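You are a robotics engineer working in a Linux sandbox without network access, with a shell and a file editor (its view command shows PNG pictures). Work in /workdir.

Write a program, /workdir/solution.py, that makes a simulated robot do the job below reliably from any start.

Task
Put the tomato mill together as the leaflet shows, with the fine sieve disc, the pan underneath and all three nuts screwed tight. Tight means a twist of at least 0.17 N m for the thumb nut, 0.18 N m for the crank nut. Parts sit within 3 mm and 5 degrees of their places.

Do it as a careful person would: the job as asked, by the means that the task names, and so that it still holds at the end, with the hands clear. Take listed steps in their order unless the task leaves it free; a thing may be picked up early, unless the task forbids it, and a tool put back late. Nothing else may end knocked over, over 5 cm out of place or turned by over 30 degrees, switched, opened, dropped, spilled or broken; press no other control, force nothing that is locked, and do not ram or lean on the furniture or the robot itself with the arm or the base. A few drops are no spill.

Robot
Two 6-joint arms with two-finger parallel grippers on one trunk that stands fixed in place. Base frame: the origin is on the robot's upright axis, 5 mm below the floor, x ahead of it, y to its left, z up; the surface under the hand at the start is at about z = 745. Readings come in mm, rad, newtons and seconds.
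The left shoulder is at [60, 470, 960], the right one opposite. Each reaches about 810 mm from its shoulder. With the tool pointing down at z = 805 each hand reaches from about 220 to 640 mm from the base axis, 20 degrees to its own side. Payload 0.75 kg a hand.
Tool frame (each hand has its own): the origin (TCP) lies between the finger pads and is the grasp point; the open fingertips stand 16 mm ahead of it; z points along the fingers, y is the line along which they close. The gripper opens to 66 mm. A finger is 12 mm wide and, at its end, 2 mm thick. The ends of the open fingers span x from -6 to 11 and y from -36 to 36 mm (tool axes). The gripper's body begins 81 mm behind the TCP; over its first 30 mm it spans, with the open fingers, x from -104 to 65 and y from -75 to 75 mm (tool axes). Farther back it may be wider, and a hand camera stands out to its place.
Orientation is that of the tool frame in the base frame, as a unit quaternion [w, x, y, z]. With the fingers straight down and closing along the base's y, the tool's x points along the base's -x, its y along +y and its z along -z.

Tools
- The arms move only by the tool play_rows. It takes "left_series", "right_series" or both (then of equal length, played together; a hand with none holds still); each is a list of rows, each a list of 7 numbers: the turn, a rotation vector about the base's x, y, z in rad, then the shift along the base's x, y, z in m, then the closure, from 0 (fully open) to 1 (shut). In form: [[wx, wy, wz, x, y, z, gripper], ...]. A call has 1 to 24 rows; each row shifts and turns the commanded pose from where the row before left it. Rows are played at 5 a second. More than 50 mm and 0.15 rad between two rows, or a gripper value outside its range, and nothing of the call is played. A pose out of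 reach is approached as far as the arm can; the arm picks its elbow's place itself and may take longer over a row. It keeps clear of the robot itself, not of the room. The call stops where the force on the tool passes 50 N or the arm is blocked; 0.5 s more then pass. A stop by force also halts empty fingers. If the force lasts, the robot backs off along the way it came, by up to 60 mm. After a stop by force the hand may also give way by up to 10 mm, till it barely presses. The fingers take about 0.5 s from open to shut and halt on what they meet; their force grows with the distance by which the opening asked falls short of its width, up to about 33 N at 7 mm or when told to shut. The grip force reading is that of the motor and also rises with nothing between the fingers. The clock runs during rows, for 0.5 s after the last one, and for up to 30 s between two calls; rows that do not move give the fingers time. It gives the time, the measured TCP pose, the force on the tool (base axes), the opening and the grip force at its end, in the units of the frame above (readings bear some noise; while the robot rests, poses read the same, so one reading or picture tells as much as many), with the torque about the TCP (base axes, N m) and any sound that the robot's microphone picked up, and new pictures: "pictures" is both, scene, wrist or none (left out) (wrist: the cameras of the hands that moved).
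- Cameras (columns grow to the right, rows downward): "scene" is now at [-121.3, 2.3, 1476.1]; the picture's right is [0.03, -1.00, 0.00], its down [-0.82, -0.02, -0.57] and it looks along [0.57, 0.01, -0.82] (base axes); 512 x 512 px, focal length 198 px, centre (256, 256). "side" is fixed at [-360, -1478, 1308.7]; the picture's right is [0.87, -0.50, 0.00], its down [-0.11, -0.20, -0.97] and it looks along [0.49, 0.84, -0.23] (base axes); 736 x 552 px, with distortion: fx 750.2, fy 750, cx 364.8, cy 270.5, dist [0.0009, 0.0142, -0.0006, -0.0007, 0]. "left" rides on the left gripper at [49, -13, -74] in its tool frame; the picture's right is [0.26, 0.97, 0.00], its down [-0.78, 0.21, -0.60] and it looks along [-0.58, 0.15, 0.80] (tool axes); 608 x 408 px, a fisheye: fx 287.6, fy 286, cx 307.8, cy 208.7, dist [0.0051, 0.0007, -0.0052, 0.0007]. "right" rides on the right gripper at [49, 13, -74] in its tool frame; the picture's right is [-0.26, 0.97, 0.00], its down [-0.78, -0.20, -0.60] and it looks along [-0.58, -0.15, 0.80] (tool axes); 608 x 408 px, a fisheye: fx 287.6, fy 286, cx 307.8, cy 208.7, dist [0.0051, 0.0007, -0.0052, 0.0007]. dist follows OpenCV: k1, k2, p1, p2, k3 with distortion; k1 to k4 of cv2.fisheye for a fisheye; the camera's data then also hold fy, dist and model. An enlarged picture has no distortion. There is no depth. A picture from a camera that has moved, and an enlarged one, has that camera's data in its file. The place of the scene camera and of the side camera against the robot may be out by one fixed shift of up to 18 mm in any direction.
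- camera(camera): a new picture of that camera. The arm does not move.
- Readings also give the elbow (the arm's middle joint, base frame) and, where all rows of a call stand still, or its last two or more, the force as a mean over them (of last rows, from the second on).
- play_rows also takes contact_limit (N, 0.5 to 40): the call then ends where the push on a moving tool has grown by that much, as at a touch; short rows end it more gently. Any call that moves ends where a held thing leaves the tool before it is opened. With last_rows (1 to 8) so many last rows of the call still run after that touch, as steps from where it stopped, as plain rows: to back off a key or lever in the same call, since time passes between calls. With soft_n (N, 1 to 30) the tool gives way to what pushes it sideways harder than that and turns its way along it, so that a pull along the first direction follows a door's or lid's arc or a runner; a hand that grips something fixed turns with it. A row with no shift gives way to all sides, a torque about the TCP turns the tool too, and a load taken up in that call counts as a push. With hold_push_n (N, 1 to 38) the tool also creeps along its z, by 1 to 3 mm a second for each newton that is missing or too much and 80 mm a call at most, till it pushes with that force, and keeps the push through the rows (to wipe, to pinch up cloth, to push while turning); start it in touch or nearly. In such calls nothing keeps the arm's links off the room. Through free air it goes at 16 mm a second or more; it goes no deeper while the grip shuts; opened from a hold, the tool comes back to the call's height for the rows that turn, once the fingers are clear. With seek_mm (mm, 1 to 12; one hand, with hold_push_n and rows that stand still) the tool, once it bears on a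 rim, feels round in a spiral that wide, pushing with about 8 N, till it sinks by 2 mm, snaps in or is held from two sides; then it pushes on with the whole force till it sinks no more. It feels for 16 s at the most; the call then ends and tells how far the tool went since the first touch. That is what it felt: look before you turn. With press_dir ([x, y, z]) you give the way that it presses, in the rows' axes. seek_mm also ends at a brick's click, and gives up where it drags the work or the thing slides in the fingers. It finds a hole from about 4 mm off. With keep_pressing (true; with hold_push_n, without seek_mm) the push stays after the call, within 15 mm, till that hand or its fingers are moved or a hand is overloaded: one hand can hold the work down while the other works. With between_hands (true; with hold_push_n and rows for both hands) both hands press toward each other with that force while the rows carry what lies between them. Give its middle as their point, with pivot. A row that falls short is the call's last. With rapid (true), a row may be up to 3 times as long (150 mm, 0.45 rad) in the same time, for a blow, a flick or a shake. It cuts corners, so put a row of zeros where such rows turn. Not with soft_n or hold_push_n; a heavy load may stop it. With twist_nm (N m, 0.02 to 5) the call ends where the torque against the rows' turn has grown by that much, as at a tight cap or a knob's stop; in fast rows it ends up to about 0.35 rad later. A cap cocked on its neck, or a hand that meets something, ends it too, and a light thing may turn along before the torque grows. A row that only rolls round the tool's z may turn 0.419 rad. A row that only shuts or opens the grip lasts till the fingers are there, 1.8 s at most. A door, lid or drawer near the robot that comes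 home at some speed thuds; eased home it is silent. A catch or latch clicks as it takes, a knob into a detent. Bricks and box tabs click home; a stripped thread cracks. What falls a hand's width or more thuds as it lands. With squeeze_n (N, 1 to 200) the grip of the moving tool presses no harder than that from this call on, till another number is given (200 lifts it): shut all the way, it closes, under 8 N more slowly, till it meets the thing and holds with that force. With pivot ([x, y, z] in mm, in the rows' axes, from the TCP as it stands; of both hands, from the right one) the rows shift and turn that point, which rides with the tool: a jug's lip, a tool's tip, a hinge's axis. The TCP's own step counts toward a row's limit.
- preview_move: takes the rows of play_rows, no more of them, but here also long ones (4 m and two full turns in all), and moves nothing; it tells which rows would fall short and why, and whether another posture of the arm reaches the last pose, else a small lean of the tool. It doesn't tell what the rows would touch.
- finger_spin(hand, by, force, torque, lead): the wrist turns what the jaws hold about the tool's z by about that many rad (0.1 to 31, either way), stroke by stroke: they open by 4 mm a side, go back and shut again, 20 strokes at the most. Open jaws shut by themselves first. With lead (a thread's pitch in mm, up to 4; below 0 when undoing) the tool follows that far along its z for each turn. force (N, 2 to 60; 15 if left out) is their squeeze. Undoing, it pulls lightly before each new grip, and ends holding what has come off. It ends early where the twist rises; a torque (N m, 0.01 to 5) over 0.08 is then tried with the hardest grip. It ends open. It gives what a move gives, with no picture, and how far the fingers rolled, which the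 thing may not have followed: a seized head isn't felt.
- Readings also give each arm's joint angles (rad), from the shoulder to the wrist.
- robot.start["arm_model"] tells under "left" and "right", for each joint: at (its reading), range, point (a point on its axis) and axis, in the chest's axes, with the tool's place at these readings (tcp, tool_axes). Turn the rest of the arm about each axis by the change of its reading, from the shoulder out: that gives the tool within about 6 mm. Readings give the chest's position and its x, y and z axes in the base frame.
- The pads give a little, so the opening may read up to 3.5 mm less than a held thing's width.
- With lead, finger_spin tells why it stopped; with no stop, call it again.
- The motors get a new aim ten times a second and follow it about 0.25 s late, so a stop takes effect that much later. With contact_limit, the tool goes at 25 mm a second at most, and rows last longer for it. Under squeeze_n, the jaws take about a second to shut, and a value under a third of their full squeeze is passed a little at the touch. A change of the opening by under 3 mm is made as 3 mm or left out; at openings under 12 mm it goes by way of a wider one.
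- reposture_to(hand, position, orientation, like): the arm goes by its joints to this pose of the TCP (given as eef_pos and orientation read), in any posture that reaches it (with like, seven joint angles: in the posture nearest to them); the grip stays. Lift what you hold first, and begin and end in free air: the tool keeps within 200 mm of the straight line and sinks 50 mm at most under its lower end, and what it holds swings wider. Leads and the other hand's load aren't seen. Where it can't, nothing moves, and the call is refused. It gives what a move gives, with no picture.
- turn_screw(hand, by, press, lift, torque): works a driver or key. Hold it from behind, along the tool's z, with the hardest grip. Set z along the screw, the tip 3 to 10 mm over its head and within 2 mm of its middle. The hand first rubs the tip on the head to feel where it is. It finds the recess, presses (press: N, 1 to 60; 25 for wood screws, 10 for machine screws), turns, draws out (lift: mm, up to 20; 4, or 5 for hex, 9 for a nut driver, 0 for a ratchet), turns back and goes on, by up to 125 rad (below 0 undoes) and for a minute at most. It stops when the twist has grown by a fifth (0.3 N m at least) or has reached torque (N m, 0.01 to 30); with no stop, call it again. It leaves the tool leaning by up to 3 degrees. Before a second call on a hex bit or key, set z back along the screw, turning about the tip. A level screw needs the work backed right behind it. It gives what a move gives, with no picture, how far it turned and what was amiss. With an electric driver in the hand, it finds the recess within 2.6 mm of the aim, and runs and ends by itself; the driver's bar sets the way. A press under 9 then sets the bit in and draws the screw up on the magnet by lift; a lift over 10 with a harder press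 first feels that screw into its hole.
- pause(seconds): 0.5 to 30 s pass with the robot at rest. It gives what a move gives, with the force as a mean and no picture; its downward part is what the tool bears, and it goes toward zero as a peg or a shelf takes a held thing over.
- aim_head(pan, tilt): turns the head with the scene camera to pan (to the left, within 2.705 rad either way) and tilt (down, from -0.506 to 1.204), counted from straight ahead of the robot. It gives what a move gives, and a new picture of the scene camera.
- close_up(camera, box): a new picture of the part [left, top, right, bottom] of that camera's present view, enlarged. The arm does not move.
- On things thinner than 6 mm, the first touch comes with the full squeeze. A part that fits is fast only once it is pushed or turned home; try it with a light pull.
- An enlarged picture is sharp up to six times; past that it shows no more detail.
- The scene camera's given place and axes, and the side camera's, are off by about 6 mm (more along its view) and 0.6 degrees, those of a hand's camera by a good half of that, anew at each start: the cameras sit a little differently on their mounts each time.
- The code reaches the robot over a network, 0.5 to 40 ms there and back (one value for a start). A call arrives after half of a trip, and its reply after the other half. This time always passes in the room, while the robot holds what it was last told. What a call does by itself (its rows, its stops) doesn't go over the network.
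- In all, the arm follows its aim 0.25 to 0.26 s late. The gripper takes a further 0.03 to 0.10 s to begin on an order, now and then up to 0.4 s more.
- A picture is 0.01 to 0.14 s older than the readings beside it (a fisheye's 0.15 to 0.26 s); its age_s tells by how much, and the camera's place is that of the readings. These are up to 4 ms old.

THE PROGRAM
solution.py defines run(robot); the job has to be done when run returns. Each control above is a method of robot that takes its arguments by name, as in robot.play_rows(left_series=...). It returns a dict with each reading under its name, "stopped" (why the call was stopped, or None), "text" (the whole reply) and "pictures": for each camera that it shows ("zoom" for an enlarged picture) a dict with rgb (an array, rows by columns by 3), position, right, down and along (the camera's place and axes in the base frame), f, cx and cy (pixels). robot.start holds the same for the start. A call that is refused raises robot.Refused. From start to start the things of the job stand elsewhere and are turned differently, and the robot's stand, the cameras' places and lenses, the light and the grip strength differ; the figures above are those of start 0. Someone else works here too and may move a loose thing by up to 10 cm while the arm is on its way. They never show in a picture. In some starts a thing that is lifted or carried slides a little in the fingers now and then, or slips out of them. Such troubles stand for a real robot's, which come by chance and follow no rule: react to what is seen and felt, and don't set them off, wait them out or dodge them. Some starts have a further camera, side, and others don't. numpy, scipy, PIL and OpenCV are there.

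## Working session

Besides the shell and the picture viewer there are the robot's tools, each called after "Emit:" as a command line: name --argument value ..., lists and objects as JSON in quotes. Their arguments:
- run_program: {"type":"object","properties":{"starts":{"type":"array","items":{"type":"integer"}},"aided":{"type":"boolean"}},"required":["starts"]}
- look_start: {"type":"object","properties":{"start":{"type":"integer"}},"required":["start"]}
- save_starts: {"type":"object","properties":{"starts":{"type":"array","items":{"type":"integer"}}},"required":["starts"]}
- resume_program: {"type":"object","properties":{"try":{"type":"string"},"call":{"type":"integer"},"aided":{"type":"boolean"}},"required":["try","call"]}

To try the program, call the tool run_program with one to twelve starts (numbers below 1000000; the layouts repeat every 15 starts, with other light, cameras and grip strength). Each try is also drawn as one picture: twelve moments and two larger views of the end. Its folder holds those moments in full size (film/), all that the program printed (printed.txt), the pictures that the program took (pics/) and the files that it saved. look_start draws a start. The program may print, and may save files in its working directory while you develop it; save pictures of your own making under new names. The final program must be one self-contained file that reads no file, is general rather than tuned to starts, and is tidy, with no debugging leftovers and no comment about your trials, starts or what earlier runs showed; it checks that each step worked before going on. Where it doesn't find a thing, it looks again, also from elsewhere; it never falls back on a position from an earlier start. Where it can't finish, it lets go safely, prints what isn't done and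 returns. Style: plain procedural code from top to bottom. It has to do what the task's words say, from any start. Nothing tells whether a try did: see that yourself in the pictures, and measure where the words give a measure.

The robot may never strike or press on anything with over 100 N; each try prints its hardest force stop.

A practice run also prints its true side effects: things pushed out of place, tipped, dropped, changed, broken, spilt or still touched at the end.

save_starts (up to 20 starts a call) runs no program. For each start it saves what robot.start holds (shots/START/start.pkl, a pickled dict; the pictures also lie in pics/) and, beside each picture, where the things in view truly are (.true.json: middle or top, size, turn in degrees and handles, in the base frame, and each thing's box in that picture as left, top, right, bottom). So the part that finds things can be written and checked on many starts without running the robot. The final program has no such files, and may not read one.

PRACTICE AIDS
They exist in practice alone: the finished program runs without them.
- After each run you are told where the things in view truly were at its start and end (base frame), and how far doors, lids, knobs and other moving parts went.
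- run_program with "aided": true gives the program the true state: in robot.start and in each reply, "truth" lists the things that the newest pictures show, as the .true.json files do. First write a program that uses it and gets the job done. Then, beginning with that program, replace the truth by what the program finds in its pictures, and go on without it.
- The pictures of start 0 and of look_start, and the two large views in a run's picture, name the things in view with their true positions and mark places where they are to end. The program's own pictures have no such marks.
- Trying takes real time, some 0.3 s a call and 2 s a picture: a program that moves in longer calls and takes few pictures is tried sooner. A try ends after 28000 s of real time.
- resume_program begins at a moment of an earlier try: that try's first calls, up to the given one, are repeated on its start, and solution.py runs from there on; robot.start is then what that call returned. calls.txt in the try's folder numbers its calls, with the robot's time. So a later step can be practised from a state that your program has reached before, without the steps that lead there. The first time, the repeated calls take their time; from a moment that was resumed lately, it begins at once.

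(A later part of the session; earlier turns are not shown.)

```bash
cd /workdir && cat src/30_shapes.py src/31_parts.py src/40_see.py src/50_find.py
```

```text
# ---------------------------------------------------------------- shapes
# A shape is a list of edges, of round sides (their outline depends on the view) and of solids that hide edges.

def path(points, spacing=1.5):
    points = np.array(points, float)
    along = np.r_[0, np.cumsum(norm(np.diff(points, axis=0)))]
    count = int(np.clip(along[-1] / spacing, 2, 3 * np.sqrt(along[-1]) + 20))
    stops = np.array([np.interp(np.linspace(0, along[-1], 2 * count + 1), along, axis) for axis in points.T]).T
    return [('edge', stops[1::2], unit(np.diff(stops[::2], axis=0)))]


def circle(r, z, x=0., y=0., start=0., end=360., count=120):
    a = np.radians(np.linspace(start, end, count + 1))
    return np.c_[x + r * np.cos(a), y + r * np.sin(a), z + 0 * a]


def ring(r, z, x=0., y=0.):
    return path(circle(r, z, x, y), min(1.5, r / 3))


def oblong(x0, x1, y0, y1, z):
    corners = [(x0, y0, z), (x1, y0, z), (x1, y1, z), (x0, y1, z)]
    return sum((path([corners[k - 1], corners[k]]) for k in range(4)), [])


def rounded(edges, radius):
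    """Rounded edges, given by their middle lines, and the solid that they enclose."""
    ball = radius * unit(np.array([v for v in itertools.product((-1, 0, 1), repeat=3) if any(v)], float))
    spots = np.vstack([at[np.linspace(0, len(at) - 1, 16).astype(int)] for _, at, _ in edges])
    return ([('bead', at, (along, way * radius)) for _, at, along in edges for way in (-1, 1)]
            + solid(*(spots[:, None] + ball)))


def solid(*points):
    hull = ConvexHull(np.vstack(points))
    return [('solid', np.unique(hull.equations.round(5), axis=0), hull.points[hull.vertices])]


def block(x0, x1, y0, y1, z0, z1):
    return solid([(x, y, z) for x in (x0, x1) for y in (y0, y1) for z in (z0, z1)])


def box(x0, x1, y0, y1, z0, z1):
    posts = sum((path([(x, y, z0), (x, y, z1)]) for x in (x0, x1) for y in (y0, y1)), [])
    return oblong(x0, x1, y0, y1, z0) + oblong(x0, x1, y0, y1, z1) + posts + block(x0, x1, y0, y1, z0, z1)


def side(r0, z0, r1, z1, x=0., y=0.):
    count = int(np.clip((z1 - z0) / 1.5, 2, 20))
    share = (np.arange(count) + 0.5) / count
    return [('side', np.c_[x + 0 * share, y + 0 * share, z0 + (z1 - z0) * share],
             (r0 + (r1 - r0) * share, (r1 - r0) / (z1 - z0)))]


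def rod(r, z0, z1, x=0., y=0.):
    return side(r, z0, r, z1, x, y) + solid(circle(r, z0, x, y, count=24), circle(r, z1, x, y, count=24))


def drum(r, z0, z1, x=0., y=0.):
    return rod(r, z0, z1, x, y) + ring(r, z0, x, y) + ring(r, z1, x, y)


def wall(r0, z0, r1, z1, thickness):
    rims = ((r0, z0), (r0 - thickness, z0), (r1, z1), (r1 - thickness, z1))
    return sum((solid(*[circle(r, z, 0, 0, a, a + 20, 2) for r, z in rims]) for a in range(0, 360, 20)),
               side(r0, z0, r1, z1))


def blade(r, start, end, z0, z1):
    rim = circle(r, np.linspace(z0, z1, 15), 0, 0, start, end, 14)
    root = rim * [0.22, 0.22, 1]
    shape = path(rim) + path([root[0], rim[0]]) + path([root[-1], rim[-1]])
    for k in range(14):
        top = np.r_[rim[k:k + 2], root[k:k + 2]]
        shape += solid(top, top - 1.5 * UP)
    return shape


# Each thing stands on its origin, with x pointing away from its front; sizes are scaled to what is seen.
STUD = 87.35
SHAPES = {
    'frame': box(-66, 66, -85, 85, 1.3, 6.6) + ring(51.8, 9) + ring(55.3, 70.6) + ring(44.2, 71.8)
    + wall(55.3, 70.6, 55.3, 89, 3.5) + wall(55.3, 89, 75, 145.6, 3.7) + ring(75, 145.6) + ring(71.3, 145.6)
    + sum((rod(4.3, 8, 95, 33.1 * i, 74 * j) for i in (-1, 1) for j in (-1, 1)), [])
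    + sum((box(-12, 12, 75 * j, 100.5 * j, 138.2, 145) + rod(2.8, 145, 163.4, 0, STUD * j)
           + ring(2.2, 164.4, 0, STUD * j) for j in (-1, 1)), []),
    'pan': wall(48.3, 2.5, 51.6, 41, 2) + ring(51.9, 42.7) + ring(48.3, 2.4) + ring(47, 2)
    + box(-126, -53, -8.15, 8.15, 32.25, 38.7) + solid(circle(48, 0, count=18), circle(48, 2, count=18)),
    'disc': rod(50.8, 0, 2) + ring(50.8, 1.6) + drum(8.55, 2, 17.2) + ring(5, 17.2),
    'rotor': drum(10.4, 13.7, 32.6) + rod(5.67, 32.6, 78) + ring(5.67, 78) + box(-3.25, 3.25, -3.25, 3.25, 79, 89.6)
    + rod(2.75, 89.6, 99) + ring(2.2, 100) + blade(46.4, -89, 190, 0.8, 28.8),
    'spring': rod(8.85, 1.5, 31) + ring(8.85, 31) + ring(7.05, 31) + ring(8.85, 1.5),
    'bar': box(-12.25, 12.25, -100.6, 100.6, 0.3, 7.4) + ring(6.3, 7.4) + ring(3.55, 7.4, 0, STUD)
    + ring(3.55, 7.4, 0, -STUD),
    'thumb nut': drum(11.8, 3.7, 13.2) + ring(3.1, 13.2) + drum(7.1, 0, 3.7) + ring(3.95, 0),
    'crank': rod(10.1, 1, 10.7) + rounded(ring(9.1, 1) + ring(9.1, 10.7), 1) + oblong(-3.55, 3.55, -3.55, 3.55, 11.7)
    + rounded(oblong(-64.5, 0, -5.1, 5.1, 1) + oblong(-64.5, 0, -5.1, 5.1, 3.4), 1)
    + side(7, 5, 10.4, 11.5, -58.2) + rod(10.4, 11.5, 34, -58.2) + rounded(ring(6.8, 34.1, -58.2), 3.6),
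    'crank nut': drum(12.35, 0, 14.3) + ring(10.45, 16.2) + ring(3.95, 0),
    'tip': rod(2.8, -10, -1) + ring(2.2, 0),
}
TEXTURES = {'spring': sum((ring(8.9, z) for z in (9, 16, 23)), [])}
ROUND = ('disc', 'spring', 'thumb nut', 'crank nut')

# The ranges of log(red / green), of log(green / blue) and of the strength of a thing's pattern.
LOOKS = {'grey': ([-0.2, -0.2, 0], [0.3, 0.35, 9]), 'frame': ([0.3, -0.3, 0], [1.3, 0.7, 9]),
         'crank': ([-0.1, -0.1, 0], [0.4, 0.7, 9]), 'thumb nut': ([0, 0.45, 0], [0.7, 2.5, 9]),
         'spring': ([-0.2, -0.2, 0.27], [0.3, 0.35, 9])}


# ---------------------------------------------------------------- fitting shapes to pictures

FINGER = solid([(x, y, 16) for x in (-3, 7.5) for y in (0, 2)], [(-9, 3.5, -62), (13, 3.5, -62)],
               [(x, y, z) for x in (-22, 25) for y in (19, 38) for z in (-45, -81)])
PALM = block(-35, 35, -75, 75, -200, -81)
PLATFORM = block(-300, 0, -700, 700, 0, 55)


def sized(T):
    return T @ np.diag([S['scale']] * 3 + [1])


def corners(name, T):
    return apply(sized(T), np.vstack([points for kind, _, points in SHAPES[name] if kind == 'solid']))


def middle_of(name, T):
    return (corners(name, T).max(0) + corners(name, T).min(0)) / 2


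def hidden(points, eye, shape, T, margin):
    """Which of the points the shape hides from the eye."""
    points, eye = apply(inv(T), points), apply(inv(T), eye)
    out = np.zeros(len(points), bool)
    for kind, planes, _ in shape:
        if kind == 'solid':
            start = points @ planes[:, :3].T + planes[:, 3] - margin
            slope = (eye - points) @ planes[:, :3].T
            cross = -start / np.where(abs(slope) < 1e-9, 1e-9, slope)
            out |= np.where(slope < 0, cross, 0).max(1, initial=0) < np.where(slope >= 0, cross, 1).min(1, initial=1)
    return out


def outline(view, shape, T, others=()):
    """The points and directions, in the shape's own frame, of the edges that a picture should show."""
    eye = view['place'][:3, 3]
    points, directions = [], []
    for kind, at, more in shape:
        if kind == 'edge':
            points.append(at)
            directions.append(more)
        elif kind == 'bead':
            along, radius = more
            points.append(at + radius * unit(np.cross(along, apply(inv(sized(T)), eye) - at)))
            directions.append(along)
        elif kind == 'side':
            radius, slope = more
            toward = apply(inv(sized(T)), eye) - at[0]
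            cosine = (radius[0] + slope * toward[2]) / max(norm(toward[:2]), 1e-6)
            for way in (-1, 1) if abs(cosine) < 1 else ():
                outward = rz(bearing(toward) + way * np.degrees(np.arccos(cosine)))[:3, 0]
                points.append(at + radius[:, None] * outward)
                directions.append(np.tile(unit(UP + slope * outward), (len(at), 1)))
    points, directions = np.vstack(points), np.vstack(directions)
    world = apply(sized(T), points)
    blocked = hidden(world, eye, shape, sized(T), -0.15)
    for other, place in others:
        blocked |= hidden(world, eye, other, sized(place), -0.15)
    for place, opening in view['hands']:
        blocked |= hidden(world, eye, PALM, place, 0)
        for way in (-1, 1):
            blocked |= hidden(world, eye, FINGER, place @ np.diag([1, way, 1, 1]) @ shift(0, opening / 2, 0), 0.3)
    return points[~blocked], directions[~blocked]


def shown(view, pixels):
    return ((pixels > 4) & (pixels < np.subtract(view['rgb'].shape[1::-1], 5))).all(-1)


def in_picture(view, T, points, directions):
    """The pixels of edge points, the edges' normals there, and which of them lie inside the picture."""
    pixels = project(view, apply(sized(T), points))
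    along = project(view, apply(sized(T), points + 0.1 * directions)) - pixels
    return pixels, unit(along[:, ::-1] * [1, -1]), shown(view, pixels)


def pixels_per_mm(view, point):
    return view['f'] / max(apply(inv(view['place']), point)[2], 10.)


def sample(image, pixels):
    flat = pixels.reshape(-1, pixels.shape[-2], 2).astype(np.float32)
    return cv2.remap(image, flat, None, cv2.INTER_LINEAR).reshape(pixels.shape[:-1] + image.shape[2:])


def slopes(view):
    """The picture's colour gradient as its products xx, xy and yy."""
    if 'slopes' not in view:
        tones = cv2.GaussianBlur(np.log(view['rgb'].astype(np.float32) + 30), (0, 0), 1.1)
        tones = 2.5 * tones - 1.5 * tones.mean(2, keepdims=True)
        gx, gy = cv2.Sobel(tones, -1, 1, 0) / 8, cv2.Sobel(tones, -1, 0, 1) / 8
        view['slopes'] = np.dstack([(gx * gx).mean(2), (gx * gy).mean(2), (gy * gy).mean(2)])
    return view['slopes']


def edge_field(view, blur):
    """The doubled direction of the nearest edge at each pixel, of length 1 where the edge is plain."""
    blur = 1.2 ** round(np.log(blur) / np.log(1.2))
    key = ('field', blur)
    if key not in view:
        xx, xy, yy = cv2.GaussianBlur(slopes(view), (0, 0), blur).transpose(2, 0, 1)
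        view[key] = np.dstack([xx - yy, 2 * xy]) / (xx + yy + np.float32(0.0005 / np.hypot(1, blur)))[..., None]
    return view[key]


def agreement(views, shape, T, offsets, step, others=()):
    """How well a shape's edges agree with the pictures, for each offset from a pose, and how many are in view."""
    total, count, in_view = np.zeros(len(offsets), np.float32), 0, 0
    for view in views:
        points, directions = outline(view, shape, T, others)
        _, normals, inside = in_picture(view, T, points, directions)
        use = np.nonzero(inside)[0][::1 + inside.sum() // (250 if len(offsets) < 2000 else 140)]
        if len(use) >= 12:
            local = apply(inv(view['place']) @ sized(T), points[use]).T.astype(np.float32)
            x, y, z = (np.add.outer(*pair) for pair in zip((offsets @ view['place'][:3, :3]).T.astype(np.float32), local))
            zoom, (cx, cy), (nx, ny) = np.float32(view['f']) / z, np.float32(view['centre']), normals[use].T
            field = edge_field(view, max(0.4 * step * pixels_per_mm(view, T[:3, 3]), 0.6))
            field = cv2.remap(field, x * zoom + cx, y * zoom + cy, cv2.INTER_LINEAR)
            total += field.reshape(len(offsets), -1) @ np.float32(np.c_[nx * nx - ny * ny, 2 * nx * ny]).ravel()
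            count, in_view = count + len(use), in_view + inside.sum()
    return total / max(count, 1), in_view


def lattice(reach, step):
    spots = np.arange(-reach, reach + step / 2, step)
    return np.dstack(np.meshgrid(spots, spots)).reshape(-1, 2)


def scan(views, shape, poses, reach, step, others=(), axes=LEVEL):
    """Slides a shape from each of the poses along two axes; gives the best score and its pose."""
    offsets = lattice(reach, step) @ axes
    scores = np.array([agreement(views, shape, T, offsets, step, others)[0] for T in poses])
    pose, offset = np.unravel_index(scores.argmax(), scores.shape)
    return scores.max(), shift(offsets[offset]) @ poses[pose]


def turned(T, angles):
    return [T @ rz(angle) for angle in angles]


def nearest_edges(view, pixels, normals, reach):
    """How far along each normal the likeliest edge lies, in pixels, and how plain it is."""
    steps = np.arange(-np.ceil(2 * reach), np.ceil(2 * reach) + 0.1)
    xx, xy, yy = sample(slopes(view), pixels[:, None] + steps[:, None] * normals[:, None]).transpose(2, 0, 1)
    nx, ny = normals.T[:, :, None]
    across = np.sqrt(np.maximum((xx - yy) * (nx * nx - ny * ny) + 4 * xy * nx * ny, 0))
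    left, middle, right = across[:, :-2], across[:, 1:-1], across[:, 2:]
    plain = np.where((middle >= left) & (middle > right), middle ** 2 / (middle ** 2 + 0.02 ** 2), 0)
    pick = np.arange(len(pixels)), (plain * middle ** 0.3 * np.exp(-0.5 * (steps[1:-1] / reach) ** 2)).argmax(1)
    fraction = (right - left)[pick] / np.maximum(2 * (2 * middle - left - right)[pick], 1e-9)
    return steps[1:-1][pick[1]] + np.clip(fraction, -0.5, 0.5), plain[pick]


def fit(views, shape, T, spread, others=(), reach=1.5, expected=None, growth=1e-9):
    """Fits a shape's edges to pictures. The spread tells how far it may turn (degrees) and shift (mm) from
    the expected pose, along its own axes; with growth, the common scale of all things is fitted too.
    Gives the share of its edges that were found, and its pose."""
    expected = T if expected is None else expected
    spread = np.r_[np.radians(spread[:3]), spread[3:], growth]
    nudges = [stepped(np.eye(4), 1e-4 * e) for e in np.eye(6)] + [np.diag([1.0001] * 3 + [1])]
    found = 0
    for index, width in enumerate(np.geomspace(reach, 0.2, 7)):
        if index in (0, 3):
            outlines = [outline(view, shape, T, others) for view in views]
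        rows, misses, hits = [np.diag(1 / spread)], [-np.r_[between(np.eye(4), inv(expected) @ T), 0] / spread], []
        for view, (points, directions) in zip(views, outlines):
            pixels, normals, inside = in_picture(view, T, points, directions)
            if inside.sum() < 6:
                continue
            points, pixels, normals = points[inside], pixels[inside], normals[inside]
            zoom = pixels_per_mm(view, apply(sized(T), points.mean(0)))
            window = max(width * zoom, 1.5)
            miss, plain = nearest_edges(view, pixels, normals, window)
            J = np.array([((project(view, apply(sized(T @ nudge), points)) - pixels) * normals).sum(1) / 1e-4
                          for nudge in nudges]).T
            weight = np.sqrt(plain / (1 + (miss / (0.7 * window)) ** 2)) / max(0.5 * zoom, 1.5)
            rows.append(J * weight[:, None])
            misses.append(miss * weight)
            hits.append(np.sqrt(plain) * (abs(miss) < max(0.35 * zoom, 1.2)))
        if sum(map(len, hits)) < 12:
            return 0., T
        step = np.linalg.lstsq(np.vstack(rows), np.concatenate(misses), rcond=None)[0]
        T = T @ stepped(np.eye(4), step)
        S['scale'] *= 1 + step[6]
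        found = np.concatenate(hits).mean()
    return found, T


def looks_amiss(view, name, T):
    """How far the colour and the pattern at a thing's place are from that thing's."""
    points = np.vstack([(corners + corners.mean(0)) / 2 for kind, _, corners in SHAPES[name] if kind == 'solid'])
    pixels = project(view, apply(sized(T), points))
    red, green, blue = np.log(sample(view['rgb'], pixels) + 10.).mean(0)
    pattern = np.median(np.sqrt(sample(slopes(view), pixels)[:, ::2].sum(1))) * pixels_per_mm(view, T[:3, 3])
    looks = np.array([red - green, green - blue, 4 * pattern])
    S['looks'] = looks  # DEV
    return norm(looks - np.clip(looks, *LOOKS.get(name, LOOKS['grey'])))


def hone(views, name, T, reach, angle):
    """Closes in on a thing that may lie any way, by ever smaller turns and shifts. Gives what fit gives."""
    shape, others = SHAPES[name] + TEXTURES.get(name, []), in_the_way(name)
    for share in (1, 0.8, 0.6, 0.4, 0.25, 0.15):
        middle = middle_of(name, T)
        sight = unit(middle - views[0]['place'][:3, 3])
        turns = np.radians(angle * share) * np.r_[[[0, 0, 0]], np.eye(3), -np.eye(3)]
        depths = np.linspace(-reach, reach, 7 if share == 1 else 3) * share ** 2 if len(views) > 1 else [0]
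        poses = [shift(middle + sight * depth) @ turn(vector) @ shift(-middle) @ T for vector in turns for depth in depths]
        poses += turned(T, range(15, 360, 15) if name == 'rotor' else [])
        T = scan(views, shape, poses, reach * share / 2, reach * share / 6, others)[1]
    return fit(views, SHAPES[name], T, [4, 4, 4, 3, 3, 3], others)


def sightings(view, name, attitudes, places, reach, step):
    """The likeliest poses of a thing near the given places, each with its score, the best first.
    A pose that shows few edges counts for less, as these may agree by chance."""
    shape, offsets, rough = SHAPES[name] + TEXTURES.get(name, []), lattice(reach, step) @ LEVEL, []
    plenty = 0.8 * max(len(outline(dict(view, hands=[]), shape, places[0] @ T)[0]) for T in attitudes[::7])

    def weight(count):
        return np.minimum(np.divide(count, plenty), 1) ** 0.6

    for place in places:
        if shown(view, project(view, place[:3, 3] + offsets)).mean() > 0.2:
            scores, counts = zip(*[agreement([view], shape, place @ T, offsets, step) for T in attitudes])
            scores = weight(counts)[:, None] * scores
            best = scores.max(0).reshape(round(2 * reach / step) + 1, -1)
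            for peak in np.flatnonzero((best == cv2.dilate(best, np.ones((9, 9)))) & (best > 0.05)):
                rough.append((best.flat[peak], shift(offsets[peak]) @ place @ attitudes[scores[:, peak].argmax()]))
    rough = sorted(rough, key=lambda seen: -seen[0])[:60]
    out = []
    for _, T in sorted(rough, key=lambda seen: looks_amiss(view, name, seen[1]) - seen[0])[:10]:
        if tilt_of(T) > 1:
            found, T = hone([view], name, T, 4 * step, 10)
        else:
            T = scan([view], shape, turned(T, [0] if name in ROUND else range(-6, 7, 2)), step, step / 3)[1]
            found, T = fit([view], SHAPES[name], T, [0.01, 0.01, 3, 5, 5, 0.01])
        if all(norm(T[:3, 3] - other[:3, 3]) > 15 for _, other in out):
            scores, count = agreement([view], shape, T, np.zeros((1, 3)), 1)
            out.append((weight(count) * (found + scores[0]) / 2 - looks_amiss(view, name, T), T))
    return sorted(out, key=lambda seen: -seen[0])


# ---------------------------------------------------------------- finding things

# How high over the table each thing is laid out, how fine the search for it is, and the least score that counts.
BOARD = 9.6
SEARCH = {'frame': (0, 5, 0.2), 'pan': (BOARD, 4, 0.58), 'disc': (BOARD, 3, 0.5), 'rotor': (13.6, 3, 0.48),
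          'spring': (BOARD, 2, 0.42), 'bar': (19, 3, 0.7), 'thumb nut': (BOARD, 2, 0.65),
          'crank': (BOARD, 2.5, 0.55), 'crank nut': (BOARD, 2, 0.65)}

# How a part that has fallen may lie, other than upright: its tilt, and its turn about its own axis.
FALLEN = {'pan': [(7, spin) for spin in range(0, 360, 90)], 'disc': [(14, 0)], 'bar': [(20, 0), (8, 90)],
          'rotor': [(tilt, spin) for tilt in (16, 25, 34, 118) for spin in range(0, 360, 45)], 'spring': [(90, 0)],
          'thumb nut': [(90, 0)], 'crank': [(90, 90), (90, -90)], 'crank nut': [(90, 0)]}


def is_coarse(view, T):
    """Whether a sieve disc has large holes: then its pattern outlasts a blur."""
    spots = np.dstack(np.meshgrid(np.arange(-45, 45, 0.5), np.arange(-45, 45, 0.5), [2.]))
    tones = np.log(sample(view['rgb'], project(view, apply(sized(T), spots))).mean(2) + 10)
    pattern = cv2.GaussianBlur(tones, (0, 0), 3) - cv2.GaussianBlur(tones, (0, 0), 6)
    return np.median(abs(pattern[abs(norm(spots) - 29) < 11])) > 0.05


def standing(name, yaws):
    """The poses in which a thing is laid out, over the table's level."""
    return turned(shift(0, 0, SEARCH[name][0] * S['scale']), [0] if name in ROUND else yaws)


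def resting(name, attitude):
    """A thing in some attitude, set on the level with its middle over the origin."""
    return shift(*-middle_of(name, attitude)[:2], -corners(name, attitude)[:, 2].min()) @ attitude


def above_table(name, T):
    return raised(T, max(S['table'] - corners(name, T)[:, 2].min(), 0))


def fallen(name):
    return [raised(resting(name, rz(direction) @ ry(tilt) @ rz(spin)), BOARD / 2)
            for tilt, spin in FALLEN[name] for direction in range(0, 360, 15)]


def search(view, name, attitudes, near=(MIDDLE,), radius=650):
    """Looks for a thing within a radius round some points; gives its likely poses, with scores."""
    step = SEARCH[name][1]
    reach = step * round(min(24 * step, norm(view['place'][:3, 3] - near[-1]) / 10, 72) / step)
    places = [shift(x, y, S['table']) for x in np.arange(190 + reach, 800, 2 * reach)
              for y in np.arange(-600, 660, 2 * reach) if norm(np.array(near)[:, :2] - [x, y]).min() < radius + reach]
    seen = sightings(view, name, attitudes, places, reach, step)
    print('  search', name, [(round(float(score), 2), T[:2, 3].astype(int).tolist(), int(tilt_of(T))) for score, T in seen[:3]])  # DEV
    return [(score, T) for score, T in seen if not (name == 'disc' and is_coarse(view, T))]


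def likeliest(name, seen, count, share=1.):
    return [T for score, T in seen[:count] if score > share * SEARCH[name][2]]


def lookouts(hand):
    """Pictures of the table: first the scene camera's, then a hand camera's from several places."""
    park(hand)
    yield survey()
    for x, y in ((470, 280), (440, 120), (280, 260), (500, 440)):
        jaws(hand, 66)
        travel(hand, tool_pose([x, y * SIDE[hand], S['table'] + OVER_ALL], -25 * SIDE[hand], -8), OVER_ALL)
        play(hand, [], rest=2)
        yield snap(hand, [104, 4, 504, 404])


def inspect(hand, name, T, view):
    """Looks closely, from two sides, at what seems to be a part. Gives what fit gives.
    A nut that is upside down shows most edges of an upright one too, so in doubt it counts as upside down."""
    middle, views = middle_of(name, T), []
    pose = raised(eased(hand, tool_pose(middle + 30 * UP, bearing(middle - SHOULDER[hand]))), -30)
    distance = next((way for way in range(100, 240, 20)
                     if all(clear(hand, P, 76) for P in turned(pose @ shift(0, 0, 25 - way), range(-50, 51, 25)))), 240)
    for angle in (50, -50):
        approach(hand, pose @ rz(angle), distance)
        views.append(look_at(hand, name, T, 25))
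    guesses = [hone([view] + views, name, T, 15, 14)[1]]
    guesses += [guesses[0] @ shift(0, 0, 16.5) @ rx(180)] * ('nut' in name)
    fits = [best_fit(views, name, [guess, hone(views, name, guess, 6, 6)[1]], [4, 4, 4, 3, 3, 3]) for guess in guesses]
    found, T = max(fits, key=lambda fitted: fitted[0] + tilt_of(fitted[1]) / 2200)
    print('  inspect', name, [v['id'] for v in views], round(found, 2), round(looks_amiss(views[0], name, T), 2), ps(T), round(tilt_of(T)))  # DEV
    return found - looks_amiss(views[0], name, T), T


def look_for(hand, name):
    """Searches for a part, upright or fallen: first round the places where it has been, then on the whole side."""
    whole_side, inspected = [np.array([480, 250 * SIDE[hand], S['table']])], []
    for view in lookouts(hand):
        for near, radius in ((S['tried'].get(name, whole_side), 110), (whole_side, 330)):
            for attitudes in (standing(name, range(0, 360, 10)), fallen(name)):
                for T in likeliest(name, search(view, name, attitudes, near, radius), 3, 0.9):
                    new = all(norm((T - other).ravel()) > 3 for other in inspected)
                    if new and norm(T[:3, 3] - SHOULDER[hand]) < 790 and norm((T - S['mill'])[:2, 3]) > 70:
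                        inspected.append(T)
                        found, T = inspect(hand, name, T, view)
                        if found > 0.55:
                            return above_table(name, T)
    raise Trouble('the %s is not to be seen' % name)


def find(hand, name):
    """Where a loose part was seen last; once that place was tried, where and how it lies now."""
    T = S['loose'][name].pop(0) if S['loose'].get(name) else look_for(hand, name)
    S['tried'].setdefault(name, []).append(T[:3, 3])
    return T


def take_stock(views):
    """Finds the mill, the size of things by it, and the parts."""
    for view in lookouts('right'):
        for T in likeliest('frame', search(view, 'frame', standing('frame', range(-32, 33, 8))), 2):
            S['scale'] = 1.02
            for pictures, reach in (([view], 5), ([view], 3), ([view] + views, 2), ([view] + views, 1)):
                found, T = fit(pictures, SHAPES['frame'], T, [0.01, 0.01, 3, 5, 5, 2], reach=reach, growth=0.05)
            print('  mill', round(found, 2), ps(T), S['scale'])  # DEV
            if found < 0.45:
                continue
            S['mill'], S['table'] = T, T[2, 3]
            for name in ('pan', 'disc', 'bar'):
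                S['loose'][name] = likeliest(name, search(view, name, standing(name, range(-16, 17, 8))), 1)
            for bar in S['loose']['bar']:
                for name in ('rotor', 'spring', 'thumb nut', 'crank', 'crank nut'):
                    seen = search(view, name, standing(name, range(-16, 17, 8)), [bar[:3, 3]], 160)
                    S['loose'][name] = likeliest(name, seen, 1 + (name == 'thumb nut'))
            return
    raise Trouble('the mill is not to be seen')
```

```bash
cd /workdir && cat src/60_handle.py
```

```text
# ---------------------------------------------------------------- measuring things

# How far a fit may turn and shift the mill, a part that stands on the level, and one that lies in the mill.
ON_TABLE = [0.03, 0.03, 3, 5, 5, 0.1]
STANDING = [0.1, 0.1, 5, 5, 5, 0.15]
LYING = [2, 2, 3, 3, 3, 1]
EYES = {'left': ('left',), 'right': HANDS}


def on_mill(height, y=0.):
    return S['mill'] @ shift(0, y * S['scale'], height * S['scale'])


def on_part(name, height, above=0.):
    """An upright pose at, or straight above, a point on the axis of a part that is already fitted."""
    T = S['mill'] @ S['fitted'][name]
    return shift(apply(sized(T), height * UP) + above * S['scale'] * UP) @ rz(yaw_of(T))


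def the_work():
    """The mill with the parts on it, and the robot's own platform beside it."""
    return ([(SHAPES[name], S['mill'] @ T) for name, T in dict(S['fitted'], frame=np.eye(4)).items()]
            + [(PLATFORM, shift(180, 0, 783))])


def in_the_way(name):
    """What may hide a thing: the work, the parts in the hands and the one last let go."""
    loose = [(S['holding'][hand], tool(hand) @ T) for hand, T in S['held'].items()] + S['let go']
    things = the_work() + [(SHAPES[other], T) for other, T in loose]
    return [(shape, T) for shape, T in things if shape is not SHAPES[name]]


def look_at(camera, name, T, margin):
    return look(camera, middle_of(name, T), norm(corners(name, T) - middle_of(name, T)).max() + margin)


def best_fit(views, name, guesses, spread, least=0.):
    """Fits a thing from several guesses, of which the first is preferred. Gives what fit gives."""
    window = {'frame': 2.5, 'spring': 0.8}.get(name, 1.5)
    fits = [fit(views, SHAPES[name], T, spread, in_the_way(name), window) for T in guesses]
    found, T = max(fits, key=lambda fitted: fitted[0] + (0.1 if name == 'spring' else 0.04) * (fitted is fits[0]))
    print('  see', name, [v['id'] for v in views], *['%.2f' % f for f, _ in fits], ps(T if name == 'frame' or norm((T - S['mill'])[:2, 3]) > 100 else inv(S['mill']) @ T))  # DEV
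    if found < least:
        raise Trouble('the %s is not where it was expected' % name)
    return found, T


def scanned(views, name, T, reach, angle=0, levels=()):
    """The likeliest pose of a thing within so many mm and degrees of a pose, or on other levels there."""
    poses = turned(T, [0] if name in ROUND else range(-angle, angle + 1, 2))
    poses += [raised(pose, z - T[2, 3]) for pose in poses for z in levels if abs(z - T[2, 3]) > 2]
    return scan(views, SHAPES[name], poses, reach, max(reach / 16, 0.5), in_the_way(name))[1]


def see(cameras, name, T, spread, reach=0, angle=0, least=0.4):
    """The pose of a thing that is within so many mm and degrees of where it is expected."""
    views = [look_at(camera, name, T, 8 + reach) for camera in cameras]
    return best_fit(views, name, [T, scanned(views, name, T, reach, angle)], spread, least)[1]


def see_mill(camera, reach=12, angle=6):
    S['mill'] = see([camera], 'frame', S['mill'], ON_TABLE, reach, angle)


def see_mill_from_both_sides():
    """The left camera finds the mill from its post. Where the right one sees it well too, the arms are squared."""
    see_mill('left', 20, 16)
    views = [look_at('right', 'frame', S['mill'], 8)]
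    found, T = best_fit(views, 'frame', [S['mill'], scanned(views, 'frame', S['mill'], 6)], [0.01, 0.01, 0.01, 2, 2, 0.01])
    if found > 0.62:
        S['mill'], S['base']['left'] = T, T @ inv(S['mill']) @ S['base']['left']


def find_mill():
    """Finds the mill again, with the arms out of the way: near its last place, or else anywhere."""
    view, last, fits = survey(), S['mill'], []
    for radius in (120, 650):
        seen = search(view, 'frame', standing('frame', range(-136, 41, 8)), [last[:3, 3]], radius)
        for T in [last] + likeliest('frame', seen, 2):
            S['mill'] = T
            fits.append(best_fit([view], 'frame', [scanned([view], 'frame', T, 24, 6)], ON_TABLE))
        found, S['mill'] = max(fits, key=lambda fitted: fitted[0])
        if found > 0.55:
            break
    see_mill('scene', 3, 0)


def see_held(hand):
    """Measures how the part sits in the fingers, between which it can slide and pivot."""
    name, T = S['holding'][hand], tool(hand) @ S['held'][hand]
    views = [look_at(camera, name, T, 14) for camera in EYES[hand]]
    pads, spread = tool(hand) @ shift(0, 0, 8), [1.5, 1.5, 1.5, 0.7, 0.7, 0.7]
    poses = [pads @ ry(angle) @ inv(pads) @ T for angle in range(-24, 25, 2)]
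    slid = scan(views, SHAPES[name], poses, 10, 0.8, in_the_way(name), pads[:3, 0:3:2].T)[1]
    found, fitted = best_fit(views, name, [T, slid], spread)
    if found < 0.6:
        honed = [hone(views, name, guess, 8, 6)[1] for guess in (T, slid)]
        found, fitted = best_fit(views, name, [fitted] + honed, spread)
    print('  held', name, ps(inv(T) @ fitted), gap(hand))  # DEV
    if found < 0.48 or has_slid(hand):
        raise Trouble('the %s does not sit in the fingers as it should' % name)
    S['held'][hand] = inv(tool(hand)) @ fitted


def watch():
    """Posts the left hand where its camera sees the mill's top from the side, and squares it with the mill."""
    post = S['mill'] @ tool_pose([-190, 0, 240], 5, 61)
    if norm((post - tool('left'))[:3, 3]) > 25:
        jaws('left', 66)
        travel('left', post, OVER_ALL)
        play('left', [], rest=2)
        T = see(['left'], 'frame', S['mill'], [0.5, 0.5, 1, 3, 3, 3], 5, least=0.5)
        S['base']['left'] = S['mill'] @ inv(T) @ S['base']['left']


# ---------------------------------------------------------------- picking and placing

OVER_ALL = 250

# Where the pads grip each part, how wide it is there, the headings that the tool may have, and its greatest lean.
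ANY_WAY = range(0, 360, 10)
GRIPS = {'pan': ([-112, 0, 33], 15.8, [0], 45),
         'disc': ([0, 0, 12.5], 17.1, ANY_WAY, 10),
         'rotor': ([0, 0, 71], 11.3, ANY_WAY, 60),
         'spring': ([0, 0, 25], 17.7, ANY_WAY, 55),
         'bar': ([0, 0, 5], 24.5, [90, -90], 40),
         'thumb nut': ([0, 0, 10.5], 23.6, ANY_WAY, 55),
         'crank': ([0, 0, 10], 20.2, [-10, 0, 10, 20], 30),
         'knob': ([-58.1, 0, 22], 20.7, ANY_WAY, 60),
         'crank nut': ([0, 0, 11], 24.7, ANY_WAY, 55)}


def grip_on(place, heading, lean):
    return tool_pose(np.multiply(GRIPS[place][0], S['scale']), heading, lean) @ shift(0, 0, -8)


def wall_grip(angle, radius, height, lean, roll):
    """A pinch on a round wall that flares by about the lean."""
    return rz(angle) @ tool_pose(np.array([radius, 0, height]) * S['scale'], 180, lean, roll)


def workable(hand, T):
    return reachable(hand, T) and reachable(hand, raised(T, 50)) and abs(joints_for(hand, T)[5]) < 2.8


def hand_points(pose, opening):
    """Points all over the fingers and the gripper's body."""
    finger = np.vstack([np.linspace((tip, 1, 16), (root, y, -45), 24) for tip, root in ((-3, -22), (7.5, 25))
                        for y in (19, 38)]) + [0, opening / 2, 0]
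    body = np.mgrid[-104:66:8, -75:76:10, -141:-80:30].reshape(3, -1).T
    return apply(pose, np.vstack([finger, finger * [1, -1, 1], body]))


def near_work(points, margin):
    return any((apply(inv(sized(T)), points) @ planes[:, :3].T + planes[:, 3] < margin).all(1).any()
               for shape, T in the_work() for kind, planes, _ in shape if kind == 'solid')


def clear(hand, pose, opening):
    """Whether a hand there, with its wrist and forearm, stays off the table and the work."""
    waist, shoulder = np.degrees(joints_for(hand, pose)[:2])
    elbow = SHOULDER[hand] + apply(rz(waist) @ ry(shoulder), UPPER_ARM)
    arm = np.r_[apply(pose, np.outer(range(-270, -120, 20), UP)), np.linspace(apply(pose, -WRIST * UP), elbow, 12)]
    points = hand_points(pose, opening)
    return points[:, 2].min() > S['table'] and not near_work(arm, 50) and not near_work(points, 3)


def facing(hand, name, seat, grip):
    """The seat, turned to suit the arm if the part may be turned any way."""
    if name not in ROUND + ('rotor',):
        return seat
    straight = seat @ rz(bearing(seat[:3, 3] - SHOULDER[hand]) - heading_of(seat @ grip))
    return next((T for T in turned(straight, range(0, -50, -5)) if workable(hand, T @ grip)), straight)


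def awkwardness(hand, pose):
    """After a grip that failed, the wrist prefers another side."""
    return 25 * strain(hand, raised(pose, 30)) + abs(joints_for(hand, pose)[5] - (0, 1, -1)[S['missed'] % 3]) ** 3 / 5


def grips(hand, name, T, place, leans):
    """The ways to take a part as it lies, each as its cost and the tool's pose against the part."""
    floor = min(corners(name, T)[:, 2].min(), S['table'] + BOARD * S['scale'])
    for lean, heading in itertools.product(leans, GRIPS[place][2]):
        pose = T @ grip_on(place, heading, lean)
        if pose[2, 2] < -0.45 and abs(pose[2, 1]) < 0.6:
            lift = max(floor + 2 - hand_points(pose, GRIPS[place][1] + 16)[:, 2].min(), 0)
            pose = raised(pose, lift)
            if (lift < 5 or apply(pose, 16 * UP)[2] < floor + 9) and workable(hand, pose):
                yield lean / 12 + lift / 2 + 4 * abs(pose[2, 1]) + awkwardness(hand, pose), inv(T) @ pose


def choose_grip(hand, name, T, seat, free):
    """The grip that best suits both where the part lies and where it goes, or None."""
    options = []
    for cost, grip in grips(hand, name, T, name, range(0, GRIPS[name][3] + 1, 5)):
        end = facing(hand, name, seat, grip) @ grip
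        if workable(hand, end) and reachable(hand, raised(end, free)):
            options.append((cost + awkwardness(hand, end), grip))
    options.sort(key=lambda option: option[0])
    return next((grip for _, grip in options if clear(hand, T @ grip, GRIPS[name][1] + 16)), None)


def holds(hand):
    return hand in S['held'] and gap(hand) > S['width'][hand] / 4 - 1


def has_slid(hand):
    """Whether the fingers no longer hold their part where they took it."""
    return hand in S['held'] and abs(gap(hand) - S['width'][hand]) > 4


def holding_at(hand, T):
    """The tool's pose when its part is at T."""
    return T @ inv(S['held'][hand])


def approach(hand, pose, distance=70):
    """Brings the open hand to rest short of a pose."""
    goal = eased(hand, pose @ shift(0, 0, -distance))
    jaws(hand, 66)
    near = norm((goal - tool(hand))[:2, 3]) < 20 and tool(hand)[2, 3] > pose[2, 3] + 15
    travel(hand, goal, 0 if near else OVER_ALL)
    play(hand, [], rest=1)


def close_in(hand, name, T, grip):
    """Comes up to a part and measures it from two sides on the way."""
    hovers = [T @ grip @ rz(angle) for angle in (60, -60, 30, -30) if name != 'pan']
    hovers = [pose for pose in hovers if workable(hand, pose @ shift(0, 0, -70)) and clear(hand, pose @ shift(0, 0, -50), 76)]
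    approach(hand, (hovers + [T @ grip])[0])
    spread = STANDING if T[2, 3] < S['table'] + 25 and tilt_of(T) < 3 else LYING
    views = [look_at(hand, name, T, 20)]
    levels = [S['table'] + z * S['scale'] for z in {0, BOARD, SEARCH[name][0]} if spread is STANDING]
    guesses = [scanned(views, name, T, 16, 6, others) for others in ([], levels)]
    T = best_fit(views, name, guesses + [T], spread, 0.42)[1]
    move(hand, T @ grip @ shift(0, 0, -30), speed=20, rest=1)
    views.append(look_at(hand, name, T, 12))
    sight = unit(middle_of(name, T) - views[0]['place'][:3, 3])
    poses = [shift(sight * depth) @ T for depth in range(-13, 14)]
    guesses = [scan(views, SHAPES[name], poses[k:k + 9], 0.7, 0.7, in_the_way(name))[1] for k in (9, 0, 18)]
    T = best_fit(views, name, [T] + guesses, spread[:5] + [1])[1]
    best_fit(views[1:], name, [T], spread, 0.42)
    return above_table(name, T)


def grasp(hand, name, T, grip, width):
    """Shuts the fingers on a part and notes how they hold it."""
    T = close_in(hand, name, T, grip)
    goal = T @ grip
    jaws(hand, width + 16)
    move(hand, goal, speed=8)
    if bears_down(hand):
        goal = raised(goal, np.clip((tool(hand) - goal)[2, 3] + 1, 0, 3))
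    settle(hand, goal, 1, 1.5, 1.2)
    blocked = norm((tool(hand) - goal)[:3, 3]) > 4
    print('  at grip', name, round(180 - tilt_of(grip)), joints(hand).round(2), between(T @ grip, tool(hand))[3:].round(1))  # DEV
    if not blocked:
        jaws(hand, 0, 12)
    if blocked or abs(jaws(hand, 0) - width * S['scale'] + 1) > 3:
        S['missed'] += 1
        raise Trouble('the fingers did not get round the %s' % name)
    S['let go'] = []
    S['held'][hand], S['holding'][hand], S['width'][hand], S['taken from'][hand] = inv(tool(hand)) @ T, name, gap(hand), T


def pick_up(hand, name, T, grip, width):
    grasp(hand, name, T, grip, width)
    move(hand, raised(tool(hand), 50), speed=7)
    if has_slid(hand):
        raise Trouble('the %s slid in the fingers' % name)


def lay_out(hand, name, T, seat, free):
    """Lays a part that cannot be fitted as it lies on the open table, or in its place, turned so that it can."""
    place = 'knob' if name == 'crank' else name
    width = GRIPS[place][1]
    options = sorted(grips(hand, name, T, place, range(0, 181, 5)), key=lambda option: option[0])
    options = [grip for _, grip in options if clear(hand, T @ grip, width + 16)]
    spots = [(300, 240 * SIDE[hand], S['table']), (*middle_of(name, T)[:2], corners(name, T)[:, 2].min()),
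             (305, 400 * SIDE[hand], S['table'])]
    for tilt, spot, direction in itertools.product((0, 90) if name in ROUND else (0,), spots, range(-20, 340, 20)):
        rest = shift(spot) @ resting(name, rz(direction) @ ry(tilt))
        goals = ((rest @ rz(90 - bearing(grip[:3, 1])) if name in ROUND else rest, grip) for grip in options)
        plan = next(((goal, grip) for goal, grip in goals
                     if (goal @ grip)[2, 2] < 0 and workable(hand, goal @ grip) and clear(hand, goal @ grip, width + 12)), None)
        if plan and choose_grip(hand, name, rest, seat, free) is not None:
            print('  lay out', name, tilt, spot, direction, round(180 - tilt_of(plan[1])))  # DEV
            pick_up(hand, name, T, plan[1], width)
            return put_down(hand, plan[0])
    raise Trouble('the %s cannot be taken as it lies' % name)


def take(hand, name, seat, free=0):
    """Picks a part up by a grip that suits its seat, unless the hand has it already."""
    if hand not in S['held']:
        T = find(hand, name)
        grip = choose_grip(hand, name, T, seat, free)
        if grip is None:
            lay_out(hand, name, T, seat, free)
            raise Trouble('the %s had to be laid out anew' % name)
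        pick_up(hand, name, T, grip, GRIPS[name][1])


def lower(hand, seat):
    """Lowers the held part straight onto its seat, with a light push; where it catches, rubs it round a little.
    Gives its height over the seat."""
    weights = 1 / np.r_[np.radians([0.8, 0.8, 0.3]), 0.4, 0.4, 1]
    lowest, stalls, rubs = np.inf, 0, 0
    while True:
        error = between(tool(hand) @ S['held'][hand], seat)
        height, J = -error[5], jacobian(hand, S['held'][hand][:3, 3])
        trace(np.degrees(error[:3]).round(1), error[3:].round(1), S['now'][hand + '_ft_force'], stalls)  # DEV
        stalls += 1
        if height < lowest - (1.8 if rubs else 0.9):
            if rubs and lowest > 4:
                see_held(hand)
                seat = shift(*np.clip(-error[3:5], -2, 2), 0) @ seat
            lowest, stalls, rubs = height, 0, 0
        if norm(error[3:5]) > 7 or rubs > 3 or stalls > 12:
            print('  caught', round(height, 1), error[3:5].round(1), stalls)  # DEV
            return max(height, norm(error[3:5]))
        if height < -3 or (height < 1.2 and stalls > 1) or (height < 2.8 and rubs):
            print('  lowered', round(height, 1), error[3:5].round(1), stalls)  # DEV
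            return height
        if stalls > 2 and bears_down(hand):
            rubs += 1
            if rubs == 1: print('  rub at', round(height, 1))  # DEV
            aim, arm = joints(hand) + S['lag'][hand], {'crank': 25, 'bar': 120}.get(S['holding'][hand], np.inf)
            offsets = circle(0.6 + 1.1 * rubs, 0, count=12)
            steps = np.c_[0 * offsets[:, :2], offsets[np.arange(13) * 3 % 12, 1] / arm, offsets]
            play(hand, [aim + correction(J, step, weights) for step in steps] + [aim])
        else:
            sink = -1.4 * inv(J)[:, 5] * ([0, 1, 1, 0, 0, 0] if stalls else 1) * (not stalls or not bears_down(hand))
            nudge(hand, sink + 0.7 * correction(J, error * [1, 1, 1, 1, 1, 0], weights))


def insert(hand, seat, height, within):
    """Lowers the held part from a height onto its seat. Where it catches, lifts it, looks again and aims a little aside."""
    for aside in np.r_[np.zeros((2, 3)), circle(1.4, 0, count=4)[:4]]:
        move(hand, holding_at(hand, raised(seat(), height)), speed=6, rest=1)
        see_held(hand)
        height = lower(hand, shift(aside) @ seat())
        if height < within:
            return
        height += 7
    raise Trouble('the %s catches on its way down' % S['holding'][hand])


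def let_go(hand, opening=0):
    relax(hand)
    if hand in S['held']:
        S['let go'] = [(S['holding'][hand], tool(hand) @ S['held'].pop(hand))]
    jaws(hand, gap(hand) + 12)
    if opening:
        jaws(hand, opening)


def put_down(hand, T):
    travel(hand, holding_at(hand, raised(T, 45)), OVER_ALL)
    if S['holding'][hand] not in ('rotor', 'spring'):
        move(hand, holding_at(hand, raised(T, 10)), speed=8)
    lower(hand, T)
    let_go(hand)
    S['loose'].setdefault(S['holding'][hand], []).insert(0, T)


def park(hand):
    """Draws a hand out of the work and parks it, with the part that it holds."""
    if norm((tool(hand) - parked(hand))[:3, 3]) > 30:
        if not holds(hand):
            let_go(hand)
            move(hand, tool(hand) @ shift(0, 0, -40), speed=15)
        travel(hand, parked(hand), OVER_ALL + 50 * holds(hand))


def clear_away():
    """Puts back what the hands hold and parks them."""
    for hand in HANDS[::-1]:
        if holds(hand):
            put_down(hand, S['taken from'][hand])
        park(hand)


# ---------------------------------------------------------------- moving the mill

# The way, in mm, over which the mill swings round by one radian when it is drawn by its side.
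TRAIL = 110


def trailing(aside, goal):
    """The mill's poses on its straight way to a goal, drawn by a point of its rim so many degrees aside of that way.
    It swings in behind the hand, which adds only a few degrees of its own."""
    way, shares = between(S['mill'], goal), np.linspace(0, 1, 6)
    turns = 2 * np.arctan(np.tan(np.radians(aside) / 2) * np.exp(-shares * norm(way[3:]) / TRAIL)) - np.radians(aside)
    turns += shares * np.clip(way[2] - turns[-1], -0.1, 0.1)
    return [stepped(S['mill'], np.r_[angle * UP, way[3:] * share]) for share, angle in zip(shares, turns)]


def on_rim(hand, pose):
    return eased(hand, pose, pose[:3, 1], 1.02)


def plan_draw(hand, goal):
    """The pinch on the rim that leaves the mill turned most like the goal, and the mill's poses on the way."""
    ahead, options = bearing(apply(inv(S['mill']), goal[:3, 3])), []
    for aside, roll in itertools.product(range(-110, 111, 10), (-90, 90)):
        grip, poses = wall_grip(ahead + aside, 73.9, 146.6, 22, roll), trailing(aside, goal)
        try:
            start, end = on_rim(hand, poses[0] @ grip), on_rim(hand, poses[-1] @ grip)
        except Trouble:
            continue
        if all(workable(hand, T) for T in (start, raised(start, 60), end)) and clear(hand, start, 32):
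            cost = 20 * norm(between(poses[0] @ grip, start)) ** 2 + awkwardness(hand, start) + awkwardness(hand, end)
            options.append((cost + abs(yaw_of(inv(goal) @ poses[-1])) + abs(aside) / 30, grip, poses))
    if not options:
        raise Trouble('the %s arm cannot reach the mill' % hand)
    return min(options, key=lambda option: option[0])[1:]


def draw_mill(hand, grip, poses):
    """Draws the mill along like a barrow, with the pinched side just off the table, so that it cannot tip."""
    jaws(hand, 66)
    travel(hand, eased(hand, on_rim(hand, S['mill'] @ grip) @ shift(0, 0, -50)), OVER_ALL)
    play(hand, [], rest=1)
    see_mill(hand)
    start = on_rim(hand, S['mill'] @ grip)
    jaws(hand, 32)
    move(hand, start, speed=10)
    settle(hand, start, 1.5, 2, 2)
    if abs(jaws(hand, 0) - 5.5) > 4:
        raise Trouble('the fingers did not get hold of the mill')
    way = [on_rim(hand, raised(T @ grip, 18)) for T in poses[1:]]
    S['mill'] = poses[-1]
    move(hand, *way, speed=7, rest=2, touching=True)
    print('  slid', hand, round(bearing(grip[:3, 3])), ps(poses[-1]), between(way[-1], tool(hand))[3:].round(), gap(hand), S['now'][hand + '_wrist_torque'][2], S['now'][hand + '_ft_force'])  # DEV
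    nudge(hand, (joints_for(hand, way[-1]) - joints(hand)) * [1, 0, 0, 0, 0, 0])
    print('  slid', between(way[-1], tool(hand))[3:].round(), gap(hand))  # DEV
    move(hand, shift(0, 0, (start - tool(hand))[2, 3]) @ tool(hand), speed=4)
    let_go(hand, 32)
    park(hand)
    find_mill()


def fetch_mill():
    """Brings the mill to where an upright tool reaches all of it, its open front toward the left arm.
    Where the way there is too short for that turn, it is drawn to the left first."""
    work = shift(288, -38, S['table']) @ rz(-95)
    for leeway in np.arange(12, 28, 2) + 14 * bool(S['tried']):
        mill, miss = S['mill'], between(S['mill'], work)
        if norm(miss[3:]) < leeway and -0.19 < miss[2] < leeway / 100:
            return
        clear_away()
        if abs(yaw_of(mill)) < 45 and mill[0, 3] > 340:
            near = mill @ shift(miss[3] / mill[0, 0] + 5, 0, 0) @ rz(-15)
            draw_mill('left', *plan_draw('left', shift(0, min(120 - near[1, 3], 0), 0) @ near))
            continue
        grip, poses = plan_draw('right', work)
        detour = min(-0.6 * TRAIL * between(poses[-1], work)[2], 130 - mill[1, 3])
        if detour > 8:
            draw_mill('left', *plan_draw('left', shift(7, max(detour, 40) - miss[4], 0) @ work))
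        else:
            draw_mill('right', grip, poses)
    raise Trouble('the mill could not be brought within reach')
```

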